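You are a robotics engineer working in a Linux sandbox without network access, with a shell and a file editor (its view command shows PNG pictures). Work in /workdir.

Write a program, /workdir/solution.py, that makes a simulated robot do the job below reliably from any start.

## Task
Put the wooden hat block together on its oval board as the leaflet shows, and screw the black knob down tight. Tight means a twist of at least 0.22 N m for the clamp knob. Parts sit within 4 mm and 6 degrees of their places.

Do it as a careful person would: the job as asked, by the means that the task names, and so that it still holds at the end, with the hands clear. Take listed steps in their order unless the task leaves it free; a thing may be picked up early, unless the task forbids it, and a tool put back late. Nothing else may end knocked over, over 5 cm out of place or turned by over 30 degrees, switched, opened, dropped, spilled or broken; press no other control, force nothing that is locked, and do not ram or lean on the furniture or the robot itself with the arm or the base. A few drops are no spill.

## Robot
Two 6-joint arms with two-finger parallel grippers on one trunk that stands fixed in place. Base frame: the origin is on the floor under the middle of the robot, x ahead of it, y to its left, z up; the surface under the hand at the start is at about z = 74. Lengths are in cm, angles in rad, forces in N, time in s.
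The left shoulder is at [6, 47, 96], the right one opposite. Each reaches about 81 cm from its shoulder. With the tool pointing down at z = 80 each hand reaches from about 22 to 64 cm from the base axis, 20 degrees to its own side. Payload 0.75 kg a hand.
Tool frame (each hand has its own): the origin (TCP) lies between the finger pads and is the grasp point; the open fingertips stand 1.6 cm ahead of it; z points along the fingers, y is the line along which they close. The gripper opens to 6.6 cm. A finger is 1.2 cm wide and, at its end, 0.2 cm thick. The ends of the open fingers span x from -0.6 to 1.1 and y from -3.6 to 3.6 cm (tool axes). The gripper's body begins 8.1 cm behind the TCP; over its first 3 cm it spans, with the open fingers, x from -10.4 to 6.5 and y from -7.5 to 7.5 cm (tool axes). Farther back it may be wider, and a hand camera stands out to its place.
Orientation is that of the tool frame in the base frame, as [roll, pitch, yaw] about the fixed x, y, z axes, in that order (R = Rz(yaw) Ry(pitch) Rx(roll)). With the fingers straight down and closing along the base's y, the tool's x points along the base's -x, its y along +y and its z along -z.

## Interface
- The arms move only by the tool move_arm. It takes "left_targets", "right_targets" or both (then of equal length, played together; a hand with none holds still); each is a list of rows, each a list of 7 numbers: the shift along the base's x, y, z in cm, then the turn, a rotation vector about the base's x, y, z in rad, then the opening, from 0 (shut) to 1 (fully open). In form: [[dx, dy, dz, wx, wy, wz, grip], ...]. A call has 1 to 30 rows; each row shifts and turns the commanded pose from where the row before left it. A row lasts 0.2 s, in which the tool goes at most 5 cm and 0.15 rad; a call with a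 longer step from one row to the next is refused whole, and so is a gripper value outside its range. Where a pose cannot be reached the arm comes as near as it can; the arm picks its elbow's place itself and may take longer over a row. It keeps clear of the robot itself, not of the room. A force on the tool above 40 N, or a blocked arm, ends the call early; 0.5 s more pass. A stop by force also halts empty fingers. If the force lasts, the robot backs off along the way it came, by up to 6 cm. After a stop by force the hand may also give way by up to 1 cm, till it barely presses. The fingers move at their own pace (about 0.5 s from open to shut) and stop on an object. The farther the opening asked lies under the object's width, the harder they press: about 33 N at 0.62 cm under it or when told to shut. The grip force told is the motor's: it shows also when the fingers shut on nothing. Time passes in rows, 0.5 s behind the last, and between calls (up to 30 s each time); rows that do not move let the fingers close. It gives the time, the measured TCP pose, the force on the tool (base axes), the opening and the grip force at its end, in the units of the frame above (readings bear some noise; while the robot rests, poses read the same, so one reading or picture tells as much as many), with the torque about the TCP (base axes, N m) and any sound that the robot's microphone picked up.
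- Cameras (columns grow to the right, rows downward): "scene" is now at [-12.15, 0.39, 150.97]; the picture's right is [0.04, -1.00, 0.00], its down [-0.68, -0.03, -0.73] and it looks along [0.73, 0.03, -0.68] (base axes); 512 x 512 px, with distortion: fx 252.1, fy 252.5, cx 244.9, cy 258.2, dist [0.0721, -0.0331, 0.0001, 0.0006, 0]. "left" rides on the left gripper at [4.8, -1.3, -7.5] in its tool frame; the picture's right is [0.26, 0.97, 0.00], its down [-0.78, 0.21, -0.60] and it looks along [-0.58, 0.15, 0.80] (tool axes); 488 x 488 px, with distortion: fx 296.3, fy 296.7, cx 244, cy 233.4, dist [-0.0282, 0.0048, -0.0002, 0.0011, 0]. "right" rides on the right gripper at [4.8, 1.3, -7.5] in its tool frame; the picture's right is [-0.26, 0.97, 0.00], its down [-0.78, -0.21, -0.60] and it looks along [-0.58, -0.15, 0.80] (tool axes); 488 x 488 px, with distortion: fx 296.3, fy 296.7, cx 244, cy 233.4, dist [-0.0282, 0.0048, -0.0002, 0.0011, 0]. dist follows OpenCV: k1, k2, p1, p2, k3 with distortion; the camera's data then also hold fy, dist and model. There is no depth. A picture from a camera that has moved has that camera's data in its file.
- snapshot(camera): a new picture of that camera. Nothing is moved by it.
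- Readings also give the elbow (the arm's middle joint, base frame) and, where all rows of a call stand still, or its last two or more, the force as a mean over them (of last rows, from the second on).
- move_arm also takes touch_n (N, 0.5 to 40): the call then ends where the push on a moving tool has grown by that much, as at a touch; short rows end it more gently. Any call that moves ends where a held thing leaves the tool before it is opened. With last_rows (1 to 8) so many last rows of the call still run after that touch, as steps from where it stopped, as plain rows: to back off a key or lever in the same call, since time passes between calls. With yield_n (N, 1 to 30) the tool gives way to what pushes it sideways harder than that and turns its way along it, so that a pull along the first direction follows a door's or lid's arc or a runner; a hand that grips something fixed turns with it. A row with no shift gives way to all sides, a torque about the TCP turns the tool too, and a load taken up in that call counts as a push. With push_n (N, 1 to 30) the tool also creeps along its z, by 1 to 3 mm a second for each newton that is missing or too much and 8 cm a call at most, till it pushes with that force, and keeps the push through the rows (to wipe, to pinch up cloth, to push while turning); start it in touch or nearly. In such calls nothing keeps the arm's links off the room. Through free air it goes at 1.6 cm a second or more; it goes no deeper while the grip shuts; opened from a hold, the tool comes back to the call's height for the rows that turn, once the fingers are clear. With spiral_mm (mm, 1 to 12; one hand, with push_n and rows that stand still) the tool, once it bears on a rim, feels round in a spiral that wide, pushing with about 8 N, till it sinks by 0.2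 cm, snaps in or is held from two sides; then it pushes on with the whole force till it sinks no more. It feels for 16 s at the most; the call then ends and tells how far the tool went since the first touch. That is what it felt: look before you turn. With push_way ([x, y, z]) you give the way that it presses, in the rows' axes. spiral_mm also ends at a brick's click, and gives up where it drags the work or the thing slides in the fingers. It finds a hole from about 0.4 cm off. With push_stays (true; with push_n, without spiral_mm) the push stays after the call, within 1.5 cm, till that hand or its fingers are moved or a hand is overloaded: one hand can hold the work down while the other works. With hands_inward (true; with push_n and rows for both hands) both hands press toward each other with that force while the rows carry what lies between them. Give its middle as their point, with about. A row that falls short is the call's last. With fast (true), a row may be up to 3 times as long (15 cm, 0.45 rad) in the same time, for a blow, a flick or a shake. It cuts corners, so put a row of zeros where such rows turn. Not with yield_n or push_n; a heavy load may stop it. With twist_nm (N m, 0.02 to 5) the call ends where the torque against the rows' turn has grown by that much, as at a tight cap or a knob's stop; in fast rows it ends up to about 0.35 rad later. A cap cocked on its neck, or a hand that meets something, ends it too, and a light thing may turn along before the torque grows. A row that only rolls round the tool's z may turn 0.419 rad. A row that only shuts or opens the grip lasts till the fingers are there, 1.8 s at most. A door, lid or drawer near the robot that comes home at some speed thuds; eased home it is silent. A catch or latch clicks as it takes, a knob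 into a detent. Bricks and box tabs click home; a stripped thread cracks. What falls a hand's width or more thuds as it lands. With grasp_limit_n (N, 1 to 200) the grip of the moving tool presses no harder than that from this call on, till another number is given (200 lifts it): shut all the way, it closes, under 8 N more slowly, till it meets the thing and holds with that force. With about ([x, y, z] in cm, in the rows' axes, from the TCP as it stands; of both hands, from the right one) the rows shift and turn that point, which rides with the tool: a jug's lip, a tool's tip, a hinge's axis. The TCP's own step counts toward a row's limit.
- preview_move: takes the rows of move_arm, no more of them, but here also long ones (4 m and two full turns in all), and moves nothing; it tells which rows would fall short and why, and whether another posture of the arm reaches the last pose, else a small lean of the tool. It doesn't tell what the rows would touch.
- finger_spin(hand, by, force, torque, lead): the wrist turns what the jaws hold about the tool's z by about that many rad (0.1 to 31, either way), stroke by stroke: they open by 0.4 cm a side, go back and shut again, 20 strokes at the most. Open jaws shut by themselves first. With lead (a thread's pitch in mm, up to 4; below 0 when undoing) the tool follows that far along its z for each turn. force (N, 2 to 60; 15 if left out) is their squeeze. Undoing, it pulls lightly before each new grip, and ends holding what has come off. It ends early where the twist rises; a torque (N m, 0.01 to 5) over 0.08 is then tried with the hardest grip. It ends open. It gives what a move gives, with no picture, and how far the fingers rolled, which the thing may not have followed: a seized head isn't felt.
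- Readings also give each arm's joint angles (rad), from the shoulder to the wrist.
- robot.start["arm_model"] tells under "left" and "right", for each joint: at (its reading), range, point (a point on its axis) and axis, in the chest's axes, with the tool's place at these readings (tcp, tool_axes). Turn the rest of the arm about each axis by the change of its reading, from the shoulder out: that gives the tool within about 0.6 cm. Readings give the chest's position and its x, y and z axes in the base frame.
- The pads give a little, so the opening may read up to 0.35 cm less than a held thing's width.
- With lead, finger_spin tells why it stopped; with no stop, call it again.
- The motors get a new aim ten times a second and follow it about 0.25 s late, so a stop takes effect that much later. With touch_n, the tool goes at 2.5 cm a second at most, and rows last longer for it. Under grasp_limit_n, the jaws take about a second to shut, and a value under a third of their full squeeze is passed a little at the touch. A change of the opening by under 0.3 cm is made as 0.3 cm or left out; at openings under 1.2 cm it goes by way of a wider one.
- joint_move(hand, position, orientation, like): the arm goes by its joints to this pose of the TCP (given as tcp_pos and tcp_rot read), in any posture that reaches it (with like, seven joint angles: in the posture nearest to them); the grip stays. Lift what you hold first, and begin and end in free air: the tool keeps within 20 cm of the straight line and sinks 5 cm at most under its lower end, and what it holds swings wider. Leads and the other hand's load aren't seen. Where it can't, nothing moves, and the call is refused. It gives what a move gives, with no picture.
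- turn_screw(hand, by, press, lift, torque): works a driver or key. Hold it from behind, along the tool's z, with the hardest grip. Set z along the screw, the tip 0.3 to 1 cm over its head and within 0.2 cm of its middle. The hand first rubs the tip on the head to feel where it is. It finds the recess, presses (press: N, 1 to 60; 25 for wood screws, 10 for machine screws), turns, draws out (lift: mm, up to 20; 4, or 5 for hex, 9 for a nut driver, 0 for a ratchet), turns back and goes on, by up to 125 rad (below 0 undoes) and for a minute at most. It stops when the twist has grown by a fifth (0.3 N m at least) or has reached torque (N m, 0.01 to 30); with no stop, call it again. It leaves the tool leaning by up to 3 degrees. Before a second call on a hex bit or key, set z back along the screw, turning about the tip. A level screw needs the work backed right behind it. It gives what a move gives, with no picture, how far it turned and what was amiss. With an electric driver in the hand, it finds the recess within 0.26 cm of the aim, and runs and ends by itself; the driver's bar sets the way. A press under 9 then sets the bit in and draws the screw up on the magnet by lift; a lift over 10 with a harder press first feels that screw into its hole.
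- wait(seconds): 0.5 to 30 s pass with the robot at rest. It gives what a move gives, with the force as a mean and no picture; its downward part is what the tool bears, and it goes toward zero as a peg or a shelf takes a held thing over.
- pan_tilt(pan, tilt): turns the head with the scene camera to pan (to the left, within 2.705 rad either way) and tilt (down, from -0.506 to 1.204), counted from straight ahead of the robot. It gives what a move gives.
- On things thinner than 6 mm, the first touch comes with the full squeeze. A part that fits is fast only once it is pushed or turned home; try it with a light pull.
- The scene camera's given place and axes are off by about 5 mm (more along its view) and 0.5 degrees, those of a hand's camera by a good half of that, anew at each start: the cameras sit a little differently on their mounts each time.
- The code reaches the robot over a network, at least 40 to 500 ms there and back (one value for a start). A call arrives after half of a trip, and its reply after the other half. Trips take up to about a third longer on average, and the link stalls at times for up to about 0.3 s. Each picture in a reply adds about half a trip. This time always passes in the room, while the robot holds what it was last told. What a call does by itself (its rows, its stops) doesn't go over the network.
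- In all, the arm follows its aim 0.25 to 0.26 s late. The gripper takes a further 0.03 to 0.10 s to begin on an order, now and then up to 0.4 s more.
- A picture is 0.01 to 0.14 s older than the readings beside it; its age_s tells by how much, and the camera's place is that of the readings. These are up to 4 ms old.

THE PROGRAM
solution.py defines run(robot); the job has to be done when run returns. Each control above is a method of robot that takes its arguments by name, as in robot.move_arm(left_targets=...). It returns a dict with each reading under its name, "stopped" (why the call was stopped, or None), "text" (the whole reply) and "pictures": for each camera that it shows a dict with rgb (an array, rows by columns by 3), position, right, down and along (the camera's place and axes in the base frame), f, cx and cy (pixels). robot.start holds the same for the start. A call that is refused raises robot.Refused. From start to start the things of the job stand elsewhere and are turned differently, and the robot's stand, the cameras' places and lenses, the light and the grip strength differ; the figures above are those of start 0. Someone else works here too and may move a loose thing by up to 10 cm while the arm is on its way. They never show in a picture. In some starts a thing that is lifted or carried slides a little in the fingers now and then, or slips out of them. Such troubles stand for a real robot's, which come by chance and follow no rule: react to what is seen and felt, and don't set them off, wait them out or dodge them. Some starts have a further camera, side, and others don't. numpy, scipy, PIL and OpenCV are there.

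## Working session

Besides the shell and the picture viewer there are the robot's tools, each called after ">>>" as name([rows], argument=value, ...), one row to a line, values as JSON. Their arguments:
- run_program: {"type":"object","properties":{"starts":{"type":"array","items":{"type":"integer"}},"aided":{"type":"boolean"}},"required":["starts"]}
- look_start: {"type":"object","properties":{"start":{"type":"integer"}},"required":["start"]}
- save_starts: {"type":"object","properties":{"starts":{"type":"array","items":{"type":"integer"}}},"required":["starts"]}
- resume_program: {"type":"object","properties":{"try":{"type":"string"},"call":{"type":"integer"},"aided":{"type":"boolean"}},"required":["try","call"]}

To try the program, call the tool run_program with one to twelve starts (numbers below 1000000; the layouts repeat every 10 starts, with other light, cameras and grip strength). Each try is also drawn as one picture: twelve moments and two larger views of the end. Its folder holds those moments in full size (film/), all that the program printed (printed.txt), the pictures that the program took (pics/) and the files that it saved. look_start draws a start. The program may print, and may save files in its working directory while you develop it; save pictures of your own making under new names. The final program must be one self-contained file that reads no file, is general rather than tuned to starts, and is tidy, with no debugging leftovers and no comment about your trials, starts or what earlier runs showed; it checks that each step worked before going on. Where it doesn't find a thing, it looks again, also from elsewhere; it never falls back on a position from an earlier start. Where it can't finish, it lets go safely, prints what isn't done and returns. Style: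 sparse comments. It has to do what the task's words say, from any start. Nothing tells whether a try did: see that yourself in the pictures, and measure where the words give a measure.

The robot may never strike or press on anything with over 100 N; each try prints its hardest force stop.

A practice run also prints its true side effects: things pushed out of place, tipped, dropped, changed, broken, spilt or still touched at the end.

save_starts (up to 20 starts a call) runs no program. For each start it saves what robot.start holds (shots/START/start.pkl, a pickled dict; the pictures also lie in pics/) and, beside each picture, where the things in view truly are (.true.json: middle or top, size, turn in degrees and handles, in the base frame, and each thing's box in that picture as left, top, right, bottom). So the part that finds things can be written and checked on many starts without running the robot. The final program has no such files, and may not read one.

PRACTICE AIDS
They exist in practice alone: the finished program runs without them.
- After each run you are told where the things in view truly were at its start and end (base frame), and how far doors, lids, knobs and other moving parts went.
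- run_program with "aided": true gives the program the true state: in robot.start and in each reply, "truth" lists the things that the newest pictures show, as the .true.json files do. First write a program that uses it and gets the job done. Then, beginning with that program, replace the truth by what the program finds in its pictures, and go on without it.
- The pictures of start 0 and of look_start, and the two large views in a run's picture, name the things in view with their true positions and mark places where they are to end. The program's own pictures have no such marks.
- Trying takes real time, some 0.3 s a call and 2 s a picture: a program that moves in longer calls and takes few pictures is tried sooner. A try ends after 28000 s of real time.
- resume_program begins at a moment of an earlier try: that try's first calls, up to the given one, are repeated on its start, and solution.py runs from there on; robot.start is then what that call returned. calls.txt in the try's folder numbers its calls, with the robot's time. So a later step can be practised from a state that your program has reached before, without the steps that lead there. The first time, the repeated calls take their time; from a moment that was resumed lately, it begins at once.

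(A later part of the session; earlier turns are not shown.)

```bash
cd /workdir/dev; sed -n 1,505p src/4_job.py
```

```text
# ---------------------------------------------------------------- finding things

FIXED = [1e-3] * 3 + [1e-4] * 3
MOUNT = [0.3, 0.3, 0.4] + [0.005] * 3
FREE = np.array([0.2, 0.2, 0.2, 0.03, 0.03, 0.03])
SETTLING = np.array([0.2, 0.2, 0.15, 0.01, 0.01, 0.025])
SEATED = np.array([0.15, 0.15, 0.02, 0.001, 0.001, 0.015])
FLAT = np.array([1, 1, 0, 0, 0, 1])
KNOB = "knob 1"
# Kept clear while the arms are not yet calibrated.
ROOM_OF_ROD = Shape().convex(level(circle(12), 0), level(circle(12), ROD_TOP))
# Kept free round a fallen part when others are put aside.
ELBOW_ROOM = Shape().convex(level(circle(17), TABLE), level(circle(17), TABLE + 0.3))

# Ways to lie once fallen over: the axis of the fall and its angle in quarter turns.
FALLS = dict(side=((0, -1), (0, 1)), end=((1, -1), (1, 1), (0, 1), (0, -1)), centre=((0, 1), (1, 1)),
             knob=((0, 0.41), (0, 2)))


def attitudes(kind):
    """Every way that a part may stand or lie on a level top, in steps of its turn."""
    span, steps = TURNS[kind]
    fallen = [about(2, np.arange(24) * np.pi / 12) @ about(axis, quarters * np.pi / 2)
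              for axis, quarters in FALLS.get(kind, ())]
    return np.vstack([about(2, np.arange(steps) * span / steps), *fallen])


class Watcher:
    """Keeps the belief up with the readings and the pictures."""

    def __init__(self, robot):
        self.robot, self.reply = robot, robot.start
        self.belief, self.gains, self.mounts, self.edge = Belief(), {}, {}, None
        self.seated, self.dropped, self.refuted, self.last_seen, self.checked = {}, set(), [], {}, True
        self.scene, self.scene_before, self.hunted, self.calibrated = None, None, set(), set()
        self.arms = {hand: Arm(self, hand) for hand in HANDS}
        self.lenses = {hand: Shot(robot.start["pictures"][hand], hand, self.gains) for hand in HANDS}
        for hand in HANDS:
            self.belief.add_arm(hand, backward(hand, self.reading(hand)))
            self.mounts[hand] = inv(self.reading(hand)) @ self.lenses[hand].given
            tool = self.belief.pose(hand)
            self.belief.put(hand + " camera", tool @ self.mounts[hand], MOUNT, hand)
            for finger in ("finger", "thumb"):
                self.belief.put(f"{finger} {hand}", tool, [0.005] * 3 + [3e-4] * 3, hand)
        self.belief.put("head", np.eye(4), FIXED)
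        self.belief.put("scene camera", np.eye(4), [0.4, 0.4, 0.7] + [0.008] * 3, "head")
        self.take(robot.start)
        for hand in HANDS:
            self.sight_fingers(self.lenses[hand], hand)

    def reading(self, hand):
        turn = Rotation.from_euler("xyz", self.reply[hand + "_tcp_rot"])
        return frame(turn.as_matrix(), self.reply[hand + "_tcp_pos"])

    def take(self, reply):
        self.reply = reply
        for hand, arm in self.arms.items():
            self.belief.moved(hand, backward(hand, self.reading(hand)), arm.load)
            for finger, sign in (("finger", 1), ("thumb", -1)):
                self.belief.local[f"{finger} {hand}"] = frame(p=(0, sign * arm.width / 2, 0))

    def call(self, control, **arguments):
        self.take(getattr(self.robot, control)(**arguments))
        return self.reply

    def look(self, camera):
        shot = Shot(self.robot.snapshot(camera=camera)["pictures"][camera], camera, self.gains)
        if camera in HANDS:
            self.belief.moved(camera, backward(camera, shot.given @ inv(self.mounts[camera])), self.arms[camera].load)
        else:
            self.belief.local["head"] = shot.given
        return shot

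    # ------------------------------------------------------------ what is known

    def lost(self):
        return [name for name in PARTS if name not in self.belief.local]

    def loose(self):
        return [name for name in PARTS if name in self.belief.local and name not in self.seated]

    def lose(self, name):
        self.last_seen[name] = self.belief.pose(name)[:2, 3]
        self.belief.forget(name)
        self.seated.pop(name, None)
        self.hunted.discard(name)

    def free_seats(self, kind):
        taken = [k for name, k in self.seated.items() if kind_of(name) == kind]
        return [k for k in range(len(seats_of(kind))) if k not in taken]

    def seat_pose(self, kind, k):
        return self.belief.pose("board") @ seats_of(kind)[k]

    def miss(self, name, k):
        """How far a part is from a seat, in the seat's axes."""
        return gap(inv(self.seat_pose(kind_of(name), k)) @ self.belief.pose(name), np.eye(4))

    def nearest_seat(self, name):
        return min(self.free_seats(kind_of(name)), key=lambda k: norm(self.miss(name, k)))

    def in_place(self, name):
        miss = self.miss(name, self.seated[name])
        if name == KNOB:
            return norm(miss[:2]) < 0.4 and miss[2] < 1.1 and norm(miss[3:5]) < 0.1
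        askew = norm(miss[3:]) > (0.06 if kind_of(name) == "bar" else 0.085)
        return norm(miss[:3]) < 0.35 and not askew and not self.cramps(name)

    def cramps(self, name):
        """Whether a part is an end of the crown that stands too far in for the centre block to pass."""
        inward = -self.miss(name, self.seated[name])[0]
        return kind_of(name) == "end" and "centre 1" not in self.seated and inward > 0.22

    def on_table(self, xy, margin):
        return np.all(xy @ self.edge[:, :2].T + self.edge[:, 2] < -margin, -1)

    def roomy(self, kind, poses, terrain, margin, from_edge=3):
        """Whether a part at each of these poses has the bare table under it and so much room round it."""
        footprints = apply(poses, SHAPES[kind].skin[::3])[..., :2]
        return self.on_table(footprints, from_edge).all(-1) & (terrain.height(footprints, margin).max(-1) < TABLE + 0.1)

    def terrain(self, *without, built=False):
        """What stands in the way now, or with the room that the building will need."""
        things = [(SHAPES[kind_of(name)], self.belief.pose(name)) for name in bodies(self.belief)
                  if name not in without and self.belief.carrier[name] not in HANDS]
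        if len(self.calibrated) < 2 and "board" in self.belief.local:
            things.append((ROOM_OF_ROD, self.belief.pose("board")))
        if built:
            things += [(SHAPES[kind], self.seat_pose(kind, k)) for kind in PAIRS for k in (0, 1)]
            things += [(ELBOW_ROOM, frame(p=self.belief.pose(name)[:3, 3] * (1, 1, 0)))
                       for name in self.dropped.intersection(self.loose()).difference(without)]
        return Terrain(things)

    # ------------------------------------------------------------ within one picture

    def observe(self, shot, names, widest=10.0):
        """Updates the belief by those of the things that show where expected. Gives them, and those amiss."""
        names, amiss = [name for name in names if name in self.belief.local], set()
        while names:
            belief, shares = fit(self.belief, shot, names, widest)
            poor = [name for name, (share, count) in shares.items() if share < (0.55 if count > 25 else 0.4)]
            if not poor:
                self.belief = belief
                return {name for name, (_, count) in shares.items() if count > 15}, amiss
            worst = min(poor, key=lambda name: shares[name][0])
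            names.remove(worst)
            if shares[worst][1] > 25:
                amiss.add(worst)
        return set(), amiss

    def trials(self, shot, name, poses, sigma, carrier=None):
        """Fits a thing from each of several poses. Gives (merit, belief) of those that hold, best first."""
        results = []
        for pose in poses:
            belief = copy.deepcopy(self.belief)
            belief.put(name, pose, sigma, carrier)
            belief, shares = fit(belief, shot, [name, *self.seated] if name == "board" else [name], 8)
            count = sum(count for _, count in shares.values())
            share = sum(share * count for share, count in shares.values()) / max(count, 1)
            if share > 0.6 and count > 15:
                colour = looks_right(belief, shot, name)
                if colour > 0.45:
                    results.append((share + colour, belief))
        return sorted(results, key=lambda result: -result[0])

    def candidates(self, shot, name, count, at=None, radius=None):
        """Poses that a thing may have by its colour, anywhere on the table or near a point."""
        step = 1.5 if name in ("board", "leaflet", "hat") and at is None else 0.8
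        spots = grid((15, -90), (100, 90), step) if at is None else disc(at, radius, step)
        spots = spots[self.on_table(spots, -8 if name == "hat" else 0)]
        return search(self.belief, shot, name, spots, count) if len(spots) else []

    def landings(self, name, shots, at, radius, count):
        """Likely poses of rest of a part near a point, on the table or on other things, by these pictures."""
        shape, terrain, spots = SHAPES[kind_of(name)], self.terrain(name), disc(at, radius, 0.9)
        spots, maps, likely = spots[self.on_table(spots, 0)], [], 0
        if not len(spots):
            return []
        for shot in shots:
            back = inv(self.belief.pose(shot.camera))
            fresh = 0.15 + 0.85 * changes(shot, self.scene_before) if shot is self.scene else 0.55
            colours = colour_map(self.belief, shot, kind_of(name), name, norm(apply(back, np.r_[at[:2], TABLE])), fresh)
            P = np.array([np.c_[spots, terrain.height(spots, margin) + shape.core[2] / 2 + 0.7] for margin in (0, 3)])
            likely += sample(cv2.blur(colours[..., 0], (5, 5)), shot.pixels(apply(back, P)), 0).max(0)
            maps.append((shot, colours, back))
        spots, R = spots[np.argsort(-likely)[:250]], attitudes(kind_of(name))
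        poses = terrain.bear(shape, np.tile(R, (len(spots), 1, 1)), np.repeat(spots, len(R), 0))
        scores = np.prod([0.15 + appearance(shot, colours, shape, back @ poses) for shot, colours, back in maps], 0)
        return distinct(poses, scores, count, 1.3, 0.3)

    def find_table(self, shot):
        spots = grid((10, -100), (96, 100), 1.0)
        uv = shot.pixels(apply(inv(self.belief.pose(shot.camera)), level(spots, TABLE)))
        green = np.uint8(sample(likeness(shot.image, "table"), uv[:, None], 0).reshape(201, -1) > 0.7)
        green = cv2.morphologyEx(green, cv2.MORPH_OPEN, np.ones((4, 4)))
        labels = (cv2.connectedComponents(cv2.dilate(green, np.ones((19, 7))))[1] * green).ravel()
        if green.sum() < 1500:
            raise Trouble("the table is not in sight")
        self.edge = ConvexHull(spots[labels == np.bincount(labels[labels > 0]).argmax()]).equations

    def find_board(self, shot):
        """Finds the board roughly; one that has been moved is taken to be turned only a little."""
        poses, known = self.candidates(shot, "board", 4), "board" in self.belief.local
        if known:
            R = self.belief.pose("board")[:3, :3]
            poses = [frame(about(2, turn) @ R, pose[:3, 3]) for pose in poses[:2] for turn in np.linspace(-0.6, 0.6, 9)]
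        found = self.trials(shot, "board", poses, RESTING)
        if not found:
            raise Trouble("the board is not in sight")
        self.belief, self.checked = found[0][1], not known
        self.belief.loosen("board", RESTING * (0.3, 0.3, 0, 0, 0, 2))

    def sight_board(self, shot, doubt):
        """Finds the board exactly by its rim and pins, when its turn may be off by so much."""
        believed = self.belief.pose("board")
        poses = [frame(about(2, turn) @ believed[:3, :3], pose[:3, 3])
                 for pose in self.candidates(shot, "board", 1, believed[:3, 3], 6)
                 for turn in grid([-doubt], [doubt], 0.08)[:, 0]]
        found = self.trials(shot, "board", poses, RESTING * (1, 1, 1, 1, 1, 0.3))
        if not found or found[0][0] < 1.5 - 0.02 * len(self.seated):
            return False
        self.belief.sighted("board", shot.camera, inv(found[0][1].pose(shot.camera)) @ found[0][1].pose("board"))
        return "board" in self.observe(shot, ["board", *self.seated])[0]

    def sight_fingers(self, shot, hand):
        """Finds how a hand's camera sits, from the fingers in its picture."""
        results = []
        for d in ((0, 0, 0), *np.eye(3) * 0.4, *np.eye(3) * -0.4):
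            belief = copy.deepcopy(self.belief)
            belief.put(shot.camera, belief.pose(hand) @ shifted(self.mounts[hand], d), MOUNT, hand)
            belief, shares = fit(belief, shot, [f"finger {hand}", f"thumb {hand}"], 14)
            results.append((sum(share for share, _ in shares.values()), belief))
        self.belief = max(results, key=lambda result: result[0])[1]

    def gather(self, shot):
        """Finds lost parts that stand on the table, the surest first."""
        names, offers = [name for name in self.lost() if name not in self.dropped], []
        terrain = self.terrain("leaflet", "hat")
        for kind, name in {kind_of(name): name for name in names}.items():
            for pose in self.candidates(shot, name, 8):
                refuted = any(kind == other and norm(pose[:2, 3] - xy) < 3 for other, xy in self.refuted)
                if not refuted and terrain.sunk(apply(pose, SHAPES[kind].skin)) < 0.2:
                    offers += [(kind, merit - looks_right(belief, shot, name), belief.pose(name))
                               for merit, belief in self.trials(shot, name, [pose], RESTING)]
        while offers and names:
            scored = []
            for kind, share, pose in offers:
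                for name in [name for name in names if kind_of(name) == kind][:1]:
                    self.belief.put(name, pose, RESTING)
                    scored.append((share * looks_right(self.belief, shot, name), name, pose))
                    self.belief.forget(name)
            score, name, pose = max(scored, key=lambda offer: offer[0], default=(0, None, None))
            if score < 0.42:
                break
            self.belief.put(name, pose, RESTING)
            names.remove(name)

    def inspect(self, shot, name):
        """Finds a loose part exactly in a hand's picture, where it is believed or near there."""
        pose, fallen = self.belief.pose(name), name in self.dropped
        turns = np.arange(8) * np.pi / 4 if kind_of(name) == "end" and not fallen else [0]
        found = self.trials(shot, name, [frame(about(2, t) @ pose[:3, :3], pose[:3, 3]) for t in turns],
                            FREE * 2 if fallen else RESTING * 0.6)
        if not fallen and (not found or found[0][0] < 1.45):
            found += self.trials(shot, name, self.candidates(shot, name, 8, pose[:3, 3], 12), RESTING * 0.6)
        merit, belief = max(found, key=lambda result: result[0], default=(0, None))
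        if merit < 1.3:
            self.refuted.append((kind_of(name), pose[:2, 3]))
            self.lose(name)
            raise Trouble(f"the {title(name)} is not where it was")
        self.belief = belief

    def spot(self, shot, name, at):
        """Finds a part in any attitude near a point, in a hand's picture. Gives whether it did."""
        self.observe(shot, ["board", *self.seated])
        shape, terrain = SHAPES[kind_of(name)], self.terrain(name, "leaflet", "hat")
        poses, inner = self.landings(name, [self.scene, shot], at, 16, 30), 0.85 * shape.skin + 0.15 * shape.core
        found = [belief for merit, belief in self.trials(shot, name, poses, FREE * 4)
                 if merit > 1.52 and terrain.sunk(apply(belief.pose(name), inner)) < 0.3]
        if not found:
            return False
        self.belief = found[0]
        pose, k = self.belief.pose(name), self.nearest_seat(name)
        upright = pose[2, 2] > (0.985 if self.roomy(kind_of(name), pose, terrain, 0, 0) else 0.997)
        if norm(self.miss(name, k)[:2]) < 0.6 and norm(self.miss(name, k)[3:]) < 0.15:
            self.belief.put(name, pose, SETTLING, "board")
            self.seated[name], self.checked = k, False
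            self.dropped.discard(name)
        elif upright and pose[2, 3] < TABLE + 0.8:
            self.belief.put(name, levelled(shape, pose), RESTING * 0.6)
            self.dropped.discard(name)
        return True

    def refit(self, shot, arm):
        """Looks for the load all over the fingers if it does not show well where it was."""
        def share(belief):
            return fit(belief, shot, [name])[1].get(name, (0, 0))[0]

        name, pivot = arm.load, frame(p=PINCH)
        least = share(self.belief)
        if least < 0.9:
            tool, held = arm.pose(), self.belief.local[name]
            poses = [tool @ pivot @ frame(about(1, pitch), (x, 0, z)) @ inv(pivot) @ held
                     for pitch in (0, -0.15, 0.15, -0.35, 0.35, -0.6, 0.6)
                     for x, z in ((0, 0), (0, 0.6), (0.7, 0), (-0.7, 0), (0, -0.6), (0, 1.2))]
            poses += [tool @ held @ frame(about(2, turn)) for turn in (-0.33, -0.17, 0.17, 0.33)]
            for _, belief in self.trials(shot, name, poses, FREE * (2, 0.5, 2, 1, 3, 1), arm.hand)[:3]:
                if share(belief) > least + 0.04:
                    self.belief, least = belief, share(belief)

    def watch(self, arm):
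        """Measures how the load sits in the fingers. Gives how many more things of the board show than are amiss."""
        name, shot = arm.load, self.look(arm.hand)
        self.belief.loosen(name, FREE * 0.5)
        self.belief.loosen("board", RESTING * 0.04)
        for other in self.seated:
            self.belief.loosen(other, SEATED * (0.3 if kind_of(other) in HEAVY else 0.05))
        self.refit(shot, arm)
        seen, amiss = self.observe(shot, [name, "board", *self.seated])
        if name not in seen:
            raise Trouble(f"the {title(name)} sits oddly in the fingers")
        return len(seen - {name}) - len(amiss - {name})

    def gauge(self, shot, name, k, least=0.6):
        """Measures how a part sits at a seat, down or still hanging. Gives whether it shows there."""
        seat = self.seat_pose(kind_of(name), k)
        aside, best = self.miss(name, k) * FLAT if name in self.belief.local else np.zeros(6), (least, None)
        for height in (0.7, 0, 1.4) if name == KNOB else (0, 0.8, 1.6, 2.4):
            belief = copy.deepcopy(self.belief)
            belief.put(name, seat @ nudge(frame(p=height * UP), aside), SETTLING, "board")
            belief, shares = fit(belief, shot, [name])
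            share, count = shares.get(name, (0, 0))
            merit = share - 0.15 * (height > 0 and name != KNOB)
            if count > (5 if kind_of(name) == "centre" else 20) and merit > best[0]:
                best = merit, belief
        if best[1] is None:
            return False
        self.belief = best[1]
        miss = self.miss(name, k)
        if name != KNOB and miss[2] < 0.35 and norm(miss[3:5]) < 0.05:
            self.belief.put(name, self.seat_pose(kind_of(name), k) @ nudge(np.eye(4), miss * FLAT), SEATED, "board")
            self.observe(shot, ["board", *self.seated])
        return True


# ---------------------------------------------------------------- looking round

class Scout(Watcher):
    """Moves the head and the empty hands to see things."""

    def __init__(self, robot):
        super().__init__(robot)
        self.chance = np.random.default_rng(0)

    def clear_view(self):
        """Swings both hands aside at their height, and aims the head at the table."""
        for hand, arm in self.arms.items():
            arm.rise(max(0, 104 - arm.pose()[2, 3]), 3)
            arm.glide(PARKED[hand], 3)
            arm.restate()
        self.call("pan_tilt", pan=0.0, tilt=0.9)

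    def park(self, but=None):
        for hand, arm in self.arms.items():
            if hand != but and norm(gap(arm.pose(), PARKED[hand])[:3]) > 4:
                arm.opening = OPEN
                arm.travel(PARKED[hand])
                if not arm.in_step:
                    arm.restate()

    def work_with(self, hand):
        self.park(but=hand)
        return self.arms[hand]

    def survey(self):
        """Checks the whole table with the head's camera and finds what has moved."""
        self.park()
        shot = self.scene = self.look("scene")
        if self.edge is None:
            self.find_table(shot)
        if self.scene_before is None or self.checked and not self.dropped:
            self.scene_before = shot
        for name in ("leaflet", "hat"):
            if name not in self.belief.local:
                for pose in self.candidates(shot, name, 1):
                    self.belief.put(name, pose, RESTING)
        if "board" not in self.observe(shot, ["board", *self.seated])[0]:
            self.find_board(shot)
        for name in self.loose():
            standing = self.belief.carrier[name] is None and name not in self.dropped
            if standing and in_view(self.belief, shot, name) > 0.5:
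                found = self.trials(shot, name, [self.belief.pose(name)], RESTING * 0.5)
                if not found or looks_right(found[0][1], shot, name) < 0.55:
                    self.lose(name)
                else:
                    self.belief.put(name, found[0][1].pose(name), RESTING * 0.5)
        self.gather(shot)

    def viewpoints(self, hand, target, distances):
        """Clear tool poses from which the hand's camera sees a point beyond the fingers, with their costs."""
        ways = np.meshgrid(np.arange(24) * np.pi / 12, np.arange(-0.3, 0.75, 0.15), distances)
        azimuth, lean, distance = np.reshape(ways, (3, -1))
        R, mount = about(2, azimuth) @ about(1, -lean) @ DOWN, self.mounts[hand]
        sight = unit(mount[:3, :3] @ (0, -0.25, 1))
        T = frame(R, target - (R @ sight) * distance[:, None] - R @ mount[:3, 3])
        cost = strain(self.belief.solve(hand, T)) + (lean - 0.2) ** 2 + 0.05 * np.abs(distance - distances[0])
        clear = np.isfinite(cost) & (headroom(self.terrain(), hand, T, OPEN, 3) < -3)
        return T[clear], cost[clear]

    def views(self, target, distances, focus=None):
        """Pictures of a point by either hand, the nearer one first, from where a part in focus shows well."""
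        for hand in sorted(HANDS, key=lambda hand: norm(self.arms[hand].pose()[:3, 3] - target)):
            arm, (T, cost) = self.arms[hand], self.viewpoints(hand, target, distances)
            if len(T):
                cost += 0.3 * norm(arm.solve(T) - arm.aim) + 0.3 * self.chance.random(len(T))
                if focus in self.belief.local:
                    T, cost = (values[np.argsort(cost)[:90:3]] for values in (T, cost))
                    cost -= [8 * in_view(self.belief.posed(hand, q), self.lenses[hand], focus) for q in arm.solve(T)]
                self.work_with(hand).opening = OPEN
                arm.travel(T[cost.argmin()])
                yield self.look(hand)

    def overviews(self, focus=None):
        """Pictures in which the board has been found."""
        for shot in self.views(self.belief.pose("board")[:3, 3] + 5 * UP, [27, 22, 32], focus):
            self.belief.loosen("board", RESTING * 0.1)
            if "board" in self.observe(shot, ["board", *self.seated])[0] or self.sight_board(shot, 0.4):
                yield shot

    def circle_board(self, arm):
        """Learns an arm's offsets from pictures of the board in unlike postures."""
        used, good = [], 0
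        while good < 4 and len(used) < good + 3:
            T, cost = self.viewpoints(arm.hand, self.belief.pose("board")[:3, 3], [30, 26, 36])
            if not len(T):
                break
            q = arm.solve(T)
            novelty = np.min([norm((q - old) * (1, 1, 1, 2, 1.5, 0.6)) for old in used], 0) if used else 0
            used.append(q[np.argmin(cost - 1.5 * novelty + 0.3 * self.chance.random(len(T)))])
            arm.travel(arm.pose(used[-1]))
            shot = self.look(arm.hand)
            if good == 0:
                self.sight_fingers(shot, arm.hand)
            good += self.sight_board(shot, 1.5 if self.belief.spread("board")[5] > 0.2 else 0.24)
        if good < 3:
            raise Trouble(f"the {arm.hand} hand's camera does not see the board")

    def calibrate(self, hand):
        """Calibrates an arm, and keeps the result only if the board has stood still meanwhile."""
        arm = self.work_with(hand)
        before = copy.deepcopy(self.belief)
        try:
            self.circle_board(arm)
            self.park()
            if fit(before.posed(hand, arm.q), self.look("scene"), ["board"], 1)[1].get("board", [0])[0] < 0.65:
                raise Trouble("the board has been moved")
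        except Trouble:
            self.belief = before.posed(hand, arm.q)
            raise
        self.calibrated.add(hand)

    def hunt(self, name):
        """Looks for a lost part by the hands' cameras: where the head's suggests, in its seats, and all round."""
        self.hunted.add(name)
        self.dropped.add(name)
        last = self.last_seen.get(name, self.belief.pose("board")[:2, 3])
        for guess in self.landings(name, [self.scene], last, 22 if name in self.last_seen else 70, 1):
            self.belief.put(name, guess, FREE)
            try:
                for shot in self.views(apply(guess, SHAPES[kind_of(name)].core), [27, 22, 32], name):
                    if self.spot(shot, name, guess[:2, 3]):
                        return
            except Trouble:
                self.belief.forget(name)
                raise
            self.belief.forget(name)
        for shot in self.overviews():
            for k in self.free_seats(kind_of(name))[:2]:
                if self.gauge(shot, name, k, 0.75):
                    self.seated[name], self.checked = k, False
                    self.dropped.discard(name)
                    return
        spots = grid((33, -60), (69, 60), 20)
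        spots = np.r_[[last], spots[self.on_table(spots, 0)]]
        for at in spots[np.argsort(norm(spots - last))]:
            for shot in itertools.islice(self.views(np.r_[at, TABLE + 2], [30, 25, 36]), 1):
                if self.spot(shot, name, at):
                    return
        raise Trouble(f"a {title(name)} is nowhere to be seen")


# ---------------------------------------------------------------- planning

Plan = collections.namedtuple("Plan", "cost hand grasp stop", defaults=(np.inf, None, None, None))


def shortlist(costs):
    """A few of each hand's cheapest grasps."""
    return [Plan(cost[i], hand, i) for hand, cost in zip(HANDS, costs)
            for i in np.argsort(cost)[:12:2] if np.isfinite(cost[i])]


class Planner(Scout):
```

```bash
cd /workdir/dev; sed -n 505,1196p src/4_job.py | head -420
```

```text
class Planner(Scout):
    """Chooses parts, hands, grasps and stops on the way."""

    def __init__(self, robot):
        super().__init__(robot)
        self.shunted, self.balked = collections.Counter(), {}

    def takes(self, name, terrain, pose=None):
        """The cost, for either hand, of each grasp of a part where it stands, or at another pose."""
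        G, widths, own, _ = GRASPS[kind_of(name)]
        poses = (self.belief.pose(name) if pose is None else pose) @ G
        costs = np.array([own + rate(self.belief, terrain, hand, poses, widths + 1.6, 2.5) for hand in HANDS])
        stretch = ramp(np.array([self.belief.solve(hand, poses)[:, 2] for hand in HANDS]) - CRANK, 0.7, 0.35)
        return costs + 4 * (kind_of(name) in HEAVY) * stretch ** 2

    def gives(self, kind, k, terrain):
        """The cost, for either hand, of each grasp of a part at its seat; it is more for the hand that failed last."""
        G, widths, own, square = GRASPS[kind]
        costs = np.full((2, len(G)), np.inf)
        for cost, hand in zip(costs, HANDS):
            cost[square] = own[square] + rate(self.belief, terrain, hand, self.seat_pose(kind, k) @ G[square],
                                              widths[square] + 0.7, ENTRY[kind] + 3, LET_GO[kind])
            cost += 3 * (self.balked.get(kind) == hand)
        return costs

    def by_stop(self, name, k, takes, gives, terrain, margin=2.5, held=None, attitude=np.eye(3)):
        """The best plan that puts a part on the table in one grasp, to go on to its seat in another."""
        kind, here = kind_of(name), self.belief.pose(name)[:3, 3]
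        G, spots = GRASPS[kind][0], level(grid((26, -70), (70, 70), 3.0), TABLE - (SHAPES[kind].A @ attitude[2]).min())
        stops = frame((about(2, np.arange(12) * np.pi / 6) @ attitude)[:, None], spots).reshape(-1, 4, 4)
        stops = stops[self.roomy(kind, stops, terrain, margin)]
        if not (takes and gives and len(stops)):
            return Plan()
        if held is None:
            down = [way.cost + rate(self.belief, terrain, way.hand, stops @ G[way.grasp], OPEN, 6) for way in takes]
        else:
            down = [rate(self.belief, terrain, takes[0].hand, stops @ held, 0, 6, 1)]
        up = np.array([way.cost + rate(self.belief, terrain, way.hand, stops @ G[way.grasp], OPEN, 6) for way in gives])
        detour = norm(stops[:, :3, 3] - here) + norm(stops[:, :3, 3] - self.seat_pose(kind, k)[:3, 3])
        total = np.min(down, 0) + up.min(0).clip(max=np.inf if held is None else 20) + 0.02 * detour + 3
        j = total.argmin()
        return takes[np.argmin(down, 0)[j]]._replace(cost=total[j], stop=stops[j])

    def plan(self, name, k, aside=False):
        """The cheapest way to bring a part to a seat, or only aside to a roomy place."""
        terrain = self.terrain(name)
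        takes = self.takes(name, terrain)
        gives = self.gives(kind_of(name), k, self.terrain(*self.loose()) if aside else terrain)
        if aside:
            return self.by_stop(name, k, shortlist(takes), shortlist(gives), self.terrain(built=True), 4)
        side, i = np.unravel_index(np.argmin(takes + gives), takes.shape)
        plans = [Plan((takes + gives)[side, i], HANDS[side], i)]
        if plans[0].cost > takes.min() + gives.min() + 5:
            plans.append(self.by_stop(name, k, shortlist(takes), shortlist(gives), terrain))
        if name in self.dropped and all(np.isinf(plan.cost) for plan in plans):
            plans.append(self.turn_about(name, k, takes, terrain))
        return min(plans, key=lambda plan: plan.cost)

    def turn_about(self, name, k, takes, terrain):
        """A plan that lays a fallen part down again, so turned that it can be stood up from there."""
        G, _, own, square = GRASPS[kind_of(name)]
        slanting = np.nonzero(square & (own < 1.1) & (np.abs(G[:, 2, 2] + np.sqrt(0.5)) < 0.01))[0]
        R = attitudes(kind_of(name))
        return self.by_stop(name, k, shortlist(takes), [Plan(0, hand, i) for hand in HANDS for i in slanting], terrain,
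                            attitude=R[np.argmax(R[:, 2] @ self.belief.pose(name)[2, :3])])

    def handiest(self, paths, terrain, opening, lift):
        """The hand and the tool path that suit best, if any does."""
        costs = np.array([rate(self.belief, terrain, hand, paths.reshape(-1, 4, 4), opening, lift) for hand in HANDS])
        costs = costs.reshape(2, *paths.shape[:2]).max(2)
        side, i = np.unravel_index(costs.argmin(), costs.shape)
        return (HANDS[side], paths[i]) if np.isfinite(costs.min()) else None

    def flick(self, kind, pose, terrain):
        """A stroke that stands a lying side piece up, or rolls the centre block onto a narrow face."""
        paths = []
        for rim, along in RIMS.get(kind, ()) if abs(pose[2, 1]) > 0.98 else ():
            edge, ahead = apply(pose, rim), unit(pose[:3, :3] @ along * (1, 1, 0))
            behind = shifted(pose, np.outer((-4, -7.5), ahead))
            if edge[2] > TABLE + 4 and self.roomy(kind, behind, terrain, 0.5, 2).all():
                way = edge - FLICK @ (ahead, UP) + self.chance.uniform(-0.2, 0.3) * ahead
                for y, lean in itertools.product((ahead, -ahead), np.linspace(-0.5, 0.5, 11)):
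                    R = rot(0.2 * np.cross(ahead, UP)) @ np.c_[np.cross(UP, y), y, -UP] @ about(1, lean)
                    paths.append(frame(R, way - R @ (PINCH + 0.3 * abs(lean) * UP)))
        return self.handiest(np.array(paths), terrain, 0, 1) if paths else None

    def drag(self, name, terrain):
        """A stroke that pulls a part by its top toward the nearest place where it can be taken or rolled."""
        kind, pose = kind_of(name), self.belief.pose(name)
        shape, moves = SHAPES[kind], level(disc(np.zeros(2), 30, 2.5), 0)
        moves = moves[np.argsort(norm(moves))[1:]]
        goals, R = shifted(levelled(shape, pose), moves), pointings(np.radians(np.arange(-30, 61, 5)))
        skin, own = apply(pose, shape.skin), Terrain([(shape, pose)])
        for move, goal in zip(*(values[self.roomy(kind, goals, terrain, 1)] for values in (moves, goals))):
            overlaps = terrain.shortfall(skin + np.linspace(0, 1, 12)[:, None, None] * move, np.zeros(len(skin)))
            if overlaps.max() < max(overlaps[0], 0) + 0.5 and self.workable(name, terrain, goal):
                for aside in (-0.7 * unit(move), 2 * pose[:3, 2], -2 * pose[:3, 2]):
                    top = apply(pose, shape.core) + aside
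                    top[2] = own.height(top) - 0.6
                    way = top + np.linspace(0, min(norm(move) + 2, 7), 8)[:, None] * unit(move)
                    stroke = self.handiest(frame(R[:, None], way - (R @ PINCH)[:, None]), terrain, 0, 1)
                    if stroke:
                        return stroke

    def workable(self, name, terrain, pose=None):
        """Whether a part can be taken or rolled where it is, or at another pose."""
        pose = self.belief.pose(name) if pose is None else pose
        return np.isfinite(self.takes(name, terrain, pose)).any() or bool(self.flick(kind_of(name), pose, terrain))

    def clearing(self, names):
        """The first of these parts that can be put aside, in the form of a choice."""
        for name in names:
            k = self.free_seats(kind_of(name))[0]
            if self.shunted[name] < 3 and np.isfinite(self.plan(name, k, aside=True).cost):
                return name, k, True

    def crowding(self, name, k):
        """As few other loose parts as have to go before a hand can bring a part to its seat."""
        def served(gone):
            return np.isfinite(self.gives(kind_of(name), k, self.terrain(name, *gone))).any()

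        others = set(self.loose()) - {name}
        if not served(others):
            return []
        for other in sorted(others):
            if served(others - {other}):
                others.remove(other)
        return sorted(others)

    def choose(self, kind):
        """The part to go on with, its seat (none if it can't be taken), and whether it only has to go aside."""
        loose = self.loose()
        names = [name for name in loose if kind_of(name) == kind]
        first = sorted(self.dropped.intersection(names))[:1] or names
        if kind in ("side", "end"):
            later, order = self.terrain(*loose, built=True), list(SEATS).index
            hemmed = self.clearing(name for name in loose
                                   if order(kind_of(name)) > order(kind) and np.isinf(self.takes(name, later)).all())
            if hemmed:
                return hemmed
        costs = {(name, k): self.plan(name, k).cost for name in names for k in self.free_seats(kind)}

        def with_partner(pair):
            others = [min(cost, 50) for (name, k), cost in costs.items() if name != pair[0] and k != pair[1]]
            return costs[pair] + 1.001 * min(others, default=0)

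        name, k = min((pair for pair in costs if pair[0] in first), key=with_partner)
        if np.isfinite(costs[name, k]):
            return name, k, False
        choice = self.clearing(self.crowding(name, k))
        for test in (self.workable, self.drag):
            if choice or test(name, self.terrain(name)):
                break
            choice = self.clearing(other for other in loose if other != name and test(name, self.terrain(name, other)))
        return choice or (name, None, False)

    def board_shift(self):
        """A clear way over the table that brings the board within good reach, if it is not."""
        def worst_seat(shift):
            seats = [(shifted(self.seat_pose(kind, k), shift), GRASPS[kind]) for kind in BRIMS for k in (0, 1)]
            return max(np.min([own + rate(self.belief, bare, hand, seat @ G, 0, 5) for hand in HANDS])
                       for seat, (G, _, own, _) in seats)

        bare, pose = Terrain([]), self.belief.pose("board")
        now = worst_seat(0 * UP)
        if now > 2 and self.shunted["board"] < 3:
            self.shunted["board"] += 1
            terrain, shifts = self.terrain("board", *self.seated), level(disc(np.zeros(2), 12, 2), 0)
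            for share in (0.5, 1):
                shifts = shifts[self.roomy("board", shifted(pose, share * shifts), terrain, 0.5, 0)]
            costs = [worst_seat(shift) + 0.2 * norm(shift) for shift in shifts]
            if min(costs, default=now) < now - 0.2:
                return shifts[np.argmin(costs)]


# ---------------------------------------------------------------- handling the parts

# Pieces go in a little clear of the brim; the crown's are then pressed out against it, to leave room within.
CLEAR_OF_BRIM = dict(short=(0.08, 0), side=(0, 0.5), end=(-0.2, 0))
OUTWARD = dict(side=(0, -0.95, 0, 0, 0, 0), end=(0.55, 0, 0, 0, 0, 0))
# Tries at a seat: steps along it, steps away from the side that caught, and cant.
ATTEMPTS = {None: [(0, 0, 0), (0, 0, 0), (1, 0, 0), (-1, 0, 0), (0, 1, 0), (0, -1, 0)],
            "short": [(0, 0, 0), (0.5, 1, 0), (0, 0, 0), (0.5, -1, 0), (-1, 0, 0), (1, 0, 0)],
            "end": [(0, 0, 0), (0, 0, 1), (0, 1.3, 0), (0, -1.3, 0), (0, 0, -1), (0, 0, 0)]}
# Ways into a seat: height over the entry, shift across it, and cant.
STRAIGHT = [(1.1, 0, 0), (-1.2, 0, 0)]
CANTED = [(1.1, -0.45, 1), (-0.45, -0.45, 1), (-0.8, 0.35, 1), (-1.8, 0.1, 0)]
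# Where a fingertip pushes down a part that hangs between the others.
PUSH_AT = dict(end=((-0.6, 0, 8.4),), centre=((2.7, 0, 8.4), (-2.7, 0, 8.4)))


def over(T, height):
    """A tool pose raised within the plane of its pads."""
    return shifted(T, height * unit(UP - T[2, 1] * T[:3, 1]))


class Builder(Planner):
    """Takes parts up, puts them down and seats them."""

    def __init__(self, robot):
        super().__init__(robot)
        self.faults, self.mended, self.twist = set(), collections.Counter(), 0.0

    def stand_off(self, hand, T):
        """A clear pose behind a grasp, from which the camera sees the place between the fingers."""
        poses = np.array([shifted(T @ frame(p=(x, 0, -back)), up * UP) for x, back, up in
                          ((3, 9, 0), (2, 7, 1), (0, 8, 1), (0, 5, 3), (0, 2, 5), (0, 0, 6))])
        good = np.isfinite(strain(self.belief.solve(hand, poses), 0.5))
        good &= headroom(self.terrain(), hand, poses, OPEN, 1) < -0.7
        return poses[good.argmax() if good.any() else -1]

    def approach(self, name, k, aside):
        """Brings a hand just over its grasp, going by pictures. Gives the plan, and how far over it is."""
        (G, widths), seen_from = GRASPS[kind_of(name)][:2], None
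        for _ in range(6):
            plan = self.plan(name, k, aside)
            if not np.isfinite(plan.cost):
                raise Trouble(f"the {title(name)} is out of reach")
            arm, before = self.work_with(plan.hand), self.belief.pose(name)
            T = before @ G[plan.grasp]
            if seen_from != plan.hand:
                arm.opening = OPEN
                arm.travel(self.stand_off(plan.hand, T))
                self.inspect(self.look(plan.hand), name)
                seen_from = plan.hand if norm(gap(before, self.belief.pose(name))[:3]) < 2.5 else None
                continue
            arm.opening = min(OPEN, widths[plan.grasp] + 1.6)
            above = headroom(self.terrain(), plan.hand, T[None], widths[plan.grasp] - 2)[0].clip(1, 4) + 0.9
            arm.travel(over(T, above + 0.6))
            arm.settle(over(T, above), 0.2, 1)
            if name in self.observe(self.look(plan.hand), [name])[0]:
                return plan, above
            seen_from = None
        raise Trouble(f"the {title(name)} does not keep still")

    def pick(self, name, plan, above):
        arm, (G, width, _, square) = self.arms[plan.hand], (field[plan.grasp] for field in GRASPS[kind_of(name)])
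        rest = self.belief.pose(name)
        T, opening = rest @ G, arm.opening
        if norm(gap(over(T, above), arm.pose())[:2]) > 0.2:
            arm.settle(over(T, above), 0.2)
        arm.glide(T, 0.6)
        if norm(gap(T, arm.pose())[:3]) > 0.7:
            raise Trouble(f"the fingers met something at the {title(name)}")
        arm.grip(0)
        if abs(arm.width + 0.15 - width) > 0.6:
            arm.grip(opening)
            raise Trouble(f"the grasp of the {title(name)} failed")
        arm.load, arm.span = name, width
        self.dropped.discard(name)
        off = gap(inv(arm.pose()) @ T, np.eye(4)) * (1, 0, 1, 0, 1, 0)
        self.belief.put(name, arm.pose() @ nudge(np.eye(4), off) @ inv(G), FREE, arm.hand)
        pinched, gripped = apply(inv(self.belief.local[name]), PINCH), arm.width
        arm.rise(2.5, 1.0)
        self.watch(arm)
        slide = norm(apply(inv(self.belief.local[name]), PINCH) - pinched)
        if square and (slide > 0.9 or arm.width < gripped - 0.2):
            self.set_down(arm, rest)
            raise Trouble(f"the {title(name)} slid in the fingers")
        return arm

    def tool_for(self, arm, pose, above=0.0):
        return shifted(pose, above * UP) @ inv(self.belief.local[arm.load])

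    def let_go(self, arm, pose, sigma, carrier=None):
        name, arm.load = arm.load, None
        self.belief.put(name, pose, sigma, carrier)
        wide = min(OPEN, arm.span + 1.5)
        arm.grip(wide if headroom(self.terrain(), arm.hand, arm.pose()[None], wide)[0] < 0.2 else arm.span + 0.8)
        arm.rise(4.5, 1.0)

    def set_down(self, arm, pose):
        arm.travel(self.tool_for(arm, pose, 2.0))
        with contextlib.suppress(Trouble):
            self.watch(arm)
        arm.settle(self.tool_for(arm, pose, 1.0), 0.3, 2)
        arm.glide(self.tool_for(arm, pose, -0.2), 0.5)
        if pose[2, 2] < 0.99:
            self.dropped.add(arm.load)
        self.let_go(arm, pose, FREE if arm.load in self.dropped else RESTING * 0.5)

    def opening_for(self, kind, k):
        """Where a part goes in, against its seat: clear of the brim and midway between the crown's sides."""
        offset = np.r_[CLEAR_OF_BRIM.get(kind, (0, 0)), 0, 0, 0, 0].astype(float)
        if kind in ("end", "centre", "bar"):
            back = inv(self.seat_pose(kind, k))
            faces = [apply(back @ self.belief.pose(name), [(-5, 2.684, 5), (5, 2.684, 5)])
                     for name in ("side 1", "side 2")]
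            slope, middle = np.mean([np.polyfit(face[:, 0], face[:, 1], 1) for face in faces], 0)
            offset[[1, 5]] = middle if kind == "end" else 0, slope
        return offset

    def aim_for(self, arm, k, above, aside):
        kind = kind_of(arm.load)
        return self.tool_for(arm, self.seat_pose(kind, k) @ nudge(np.eye(4), self.opening_for(kind, k) + aside), above)

    def lookouts(self, arm, goal):
        """Clear poses, at or near this one, from which the board shows past the load."""
        def rating(T):
            return prospect(self.belief.posed(arm.hand, arm.solve(T)), self.lenses[arm.hand], ["board", *self.seated])

        if rating(goal) > 0.8:
            yield goal
        poses = shifted(goal, grid((-9, -9, 0), (9, 9, 6), 3))
        poses = poses[np.isfinite(strain(arm.solve(poses), 0.5)) & (arm.need(self.terrain(arm.load), poses) < 1)]
        yield from poses[np.argsort([0.05 * norm(gap(T, goal)) - rating(T) for T in poses])[:2]]

    def line_up(self, arm, k, above, aside):
        """Holds the load exactly over its seat, going by pictures."""
        for _ in range(3):
            arm.settle(self.aim_for(arm, k, above, aside), 0.1)
            if self.watch(arm) < 0:
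                raise Trouble("the board is not where it was")
            miss = self.miss(arm.load, k) - self.opening_for(kind_of(arm.load), k) - aside
            if norm(miss[:2]) + 6 * abs(miss[5]) < 0.14 and abs(miss[2] - above) < 0.4:
                break

    def enter(self, arm, k, aside, cant):
        """Starts the load into its seat: straight, or canted with one edge first to part the crown's sides."""
        entry = ENTRY[kind_of(arm.load)]
        ways = [(entry + z, aside + cant * np.array([0, y, 0, -0.14 * roll, 0, 0]))
                for z, y, roll in (CANTED if cant else STRAIGHT)]
        if cant and not arm.reaches([self.aim_for(arm, k, *way) for way in ways]):
            return False
        self.line_up(arm, k, *ways[0])
        arm.glide([self.aim_for(arm, k, *way) for way in ways[1:]], 0.35)
        self.watch(arm)
        if arm.load == KNOB and self.miss(KNOB, k)[2] > entry - 0.6:
            arm.feel_about()
            self.watch(arm)
        return self.miss(arm.load, k)[2] < entry - 0.6

    def lower(self, arm, k, aside):
        """Lets the load down in stages, as far as the fingers can go along. Gives whether it went."""
        name, terrain = arm.load, self.terrain(arm.load)
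        home = aside + np.array(OUTWARD.get(kind_of(name), [0] * 6))
        low, lower = (headroom(terrain, arm.hand, self.aim_for(arm, k, 0, way)[None], arm.span + gape)[0]
                      for way, gape in ((aside, 0), (home, 0.7)))
        low, top = max(low, 0.5), self.miss(name, k)[2]
        for height in np.linspace(top, low, int(np.ceil(max(top - low - 0.3, 0) / 2.5)) + 1)[1:]:
            arm.glide(self.aim_for(arm, k, height, aside), 0.7)
            if self.miss(name, k)[2] > height + 1.1:
                return False
        homeward = [(low, aside), (low, home), (lower if lower > 0.3 else -0.3, home)]
        if low < 1.85:
            arm.glide([self.aim_for(arm, k, *way) for way in homeward[1:]], 0.4)
        self.watch(arm)
        astray = self.miss(name, k) * (1, 0, 0, 0, 0, 0)
        if kind_of(name) == "side" and norm(astray) > 0.17 and self.miss(name, k)[2] < low:
            arm.glide([self.aim_for(arm, k, above, way - astray) for above, way in homeward], 0.4)
            self.watch(arm)
        allowance = 0.8 if kind_of(name) in PUSH_AT else 0.3 if lower > 0.3 else 0
        return self.miss(name, k)[2] < max(low, lower) + allowance

    def insert(self, arm, k):
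        name, kind = arm.load, kind_of(arm.load)
        for lookout in self.lookouts(arm, self.aim_for(arm, k, ENTRY[kind] + 2.0, 0)):
            arm.travel(lookout)
            if self.watch(arm) > 0:
                break
        else:
            raise Trouble("the board is not where it was")
        if norm(self.miss(name, k)[:3] - (ENTRY[kind] + 2.0) * UP) > 1.5:
            arm.travel(self.aim_for(arm, k, ENTRY[kind] + 2.0, 0))
        away, drift = 0, np.zeros(2)
        for x, y, cant in ATTEMPTS.get(kind, ATTEMPTS[None]):
            spot = 0.12 * np.array([x, y * (away or 1)])
            aside = np.r_[spot - drift, 0, 0, 0, 0]
            if self.enter(arm, k, aside, cant) and (name == KNOB or self.lower(arm, k, aside)):
                break
            miss = self.miss(name, k)
            away = away or np.sign(miss[3])
            if kind in ("centre", "bar") and miss[2] > ENTRY[kind] - 0.6:
                # Where it has come down on the rod tells how the arm drifts on the way.
                drift += 0.7 * np.clip(miss[:2] - spot, -0.3, 0.3)
            arm.rise(max(1.0, ENTRY[kind] + 1.5 - miss[2]), 0.8)
            self.watch(arm)
        else:
            self.balked[kind] = arm.hand
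            raise Trouble(f"the {title(name)} does not go in")
        self.seated[name] = k
        self.let_go(arm, self.seat_pose(kind, k) @ nudge(np.eye(4), self.miss(name, k) * FLAT), SEATED, "board")
        shot = self.look(arm.hand)
        self.observe(shot, ["board", *(other for other in self.seated if other != name)])
        if not (self.gauge(shot, name, k) and self.in_place(name)):
            self.audit(name)

    def reach_in(self, T, opening, above):
        """Brings an empty hand just over the handiest of these poses. Gives the arm and that pose."""
        way = self.handiest(shifted(T[:, None], 0.5 * UP), self.terrain(), opening, above + 1)
        if not way:
            raise Trouble("no hand gets at the work")
        arm, T = self.work_with(way[0]), shifted(way[1][0], -0.5 * UP)
        arm.opening = opening
        arm.travel(shifted(T, (above + 1) * UP))
        self.observe(self.look(arm.hand), ["board", *self.seated])
        arm.settle(shifted(T, above * UP), 0.2)
        return arm, T

    def push_down(self, name):
        """Pushes a hanging part home with the shut fingers."""
        R, height = pointings(np.linspace(-0.5, 0.5, 7)), self.miss(name, self.seated[name])[2]
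        tops = apply(self.belief.pose(name), PUSH_AT[kind_of(name)])
        arm, T = self.reach_in(np.vstack([frame(R, at - R @ PINCH) for at in tops]), 0, 1)
        arm.glide(shifted(T, -(height + 0.7) * UP), 0.4)
        arm.rise(height + 3)
        self.audit(name)

    def spread(self, depth):
        """Eases the crown's ends out to the brim, by opening the fingers between them on either side of the rod."""
        R = pointings(np.linspace(-0.7, 0.7, 15), (-np.pi / 2, np.pi / 2))
        between = self.belief.pose("board") @ frame(R, SEATS["bar"] - R @ (PINCH - depth * UP))
        arm, T = self.reach_in(between, 3.6, depth + 1.5)
        arm.glide(T, 0.5)
        for opening in (*np.linspace(4.5, OPEN, 7), 4.5):
            arm.grip(opening)
        arm.rise(5)
        ends = [name for name in self.seated if kind_of(name) == "end"]
        for name in ends:
            self.belief.put(name, self.seat_pose("end", self.seated[name]), SEATED, "board")
```

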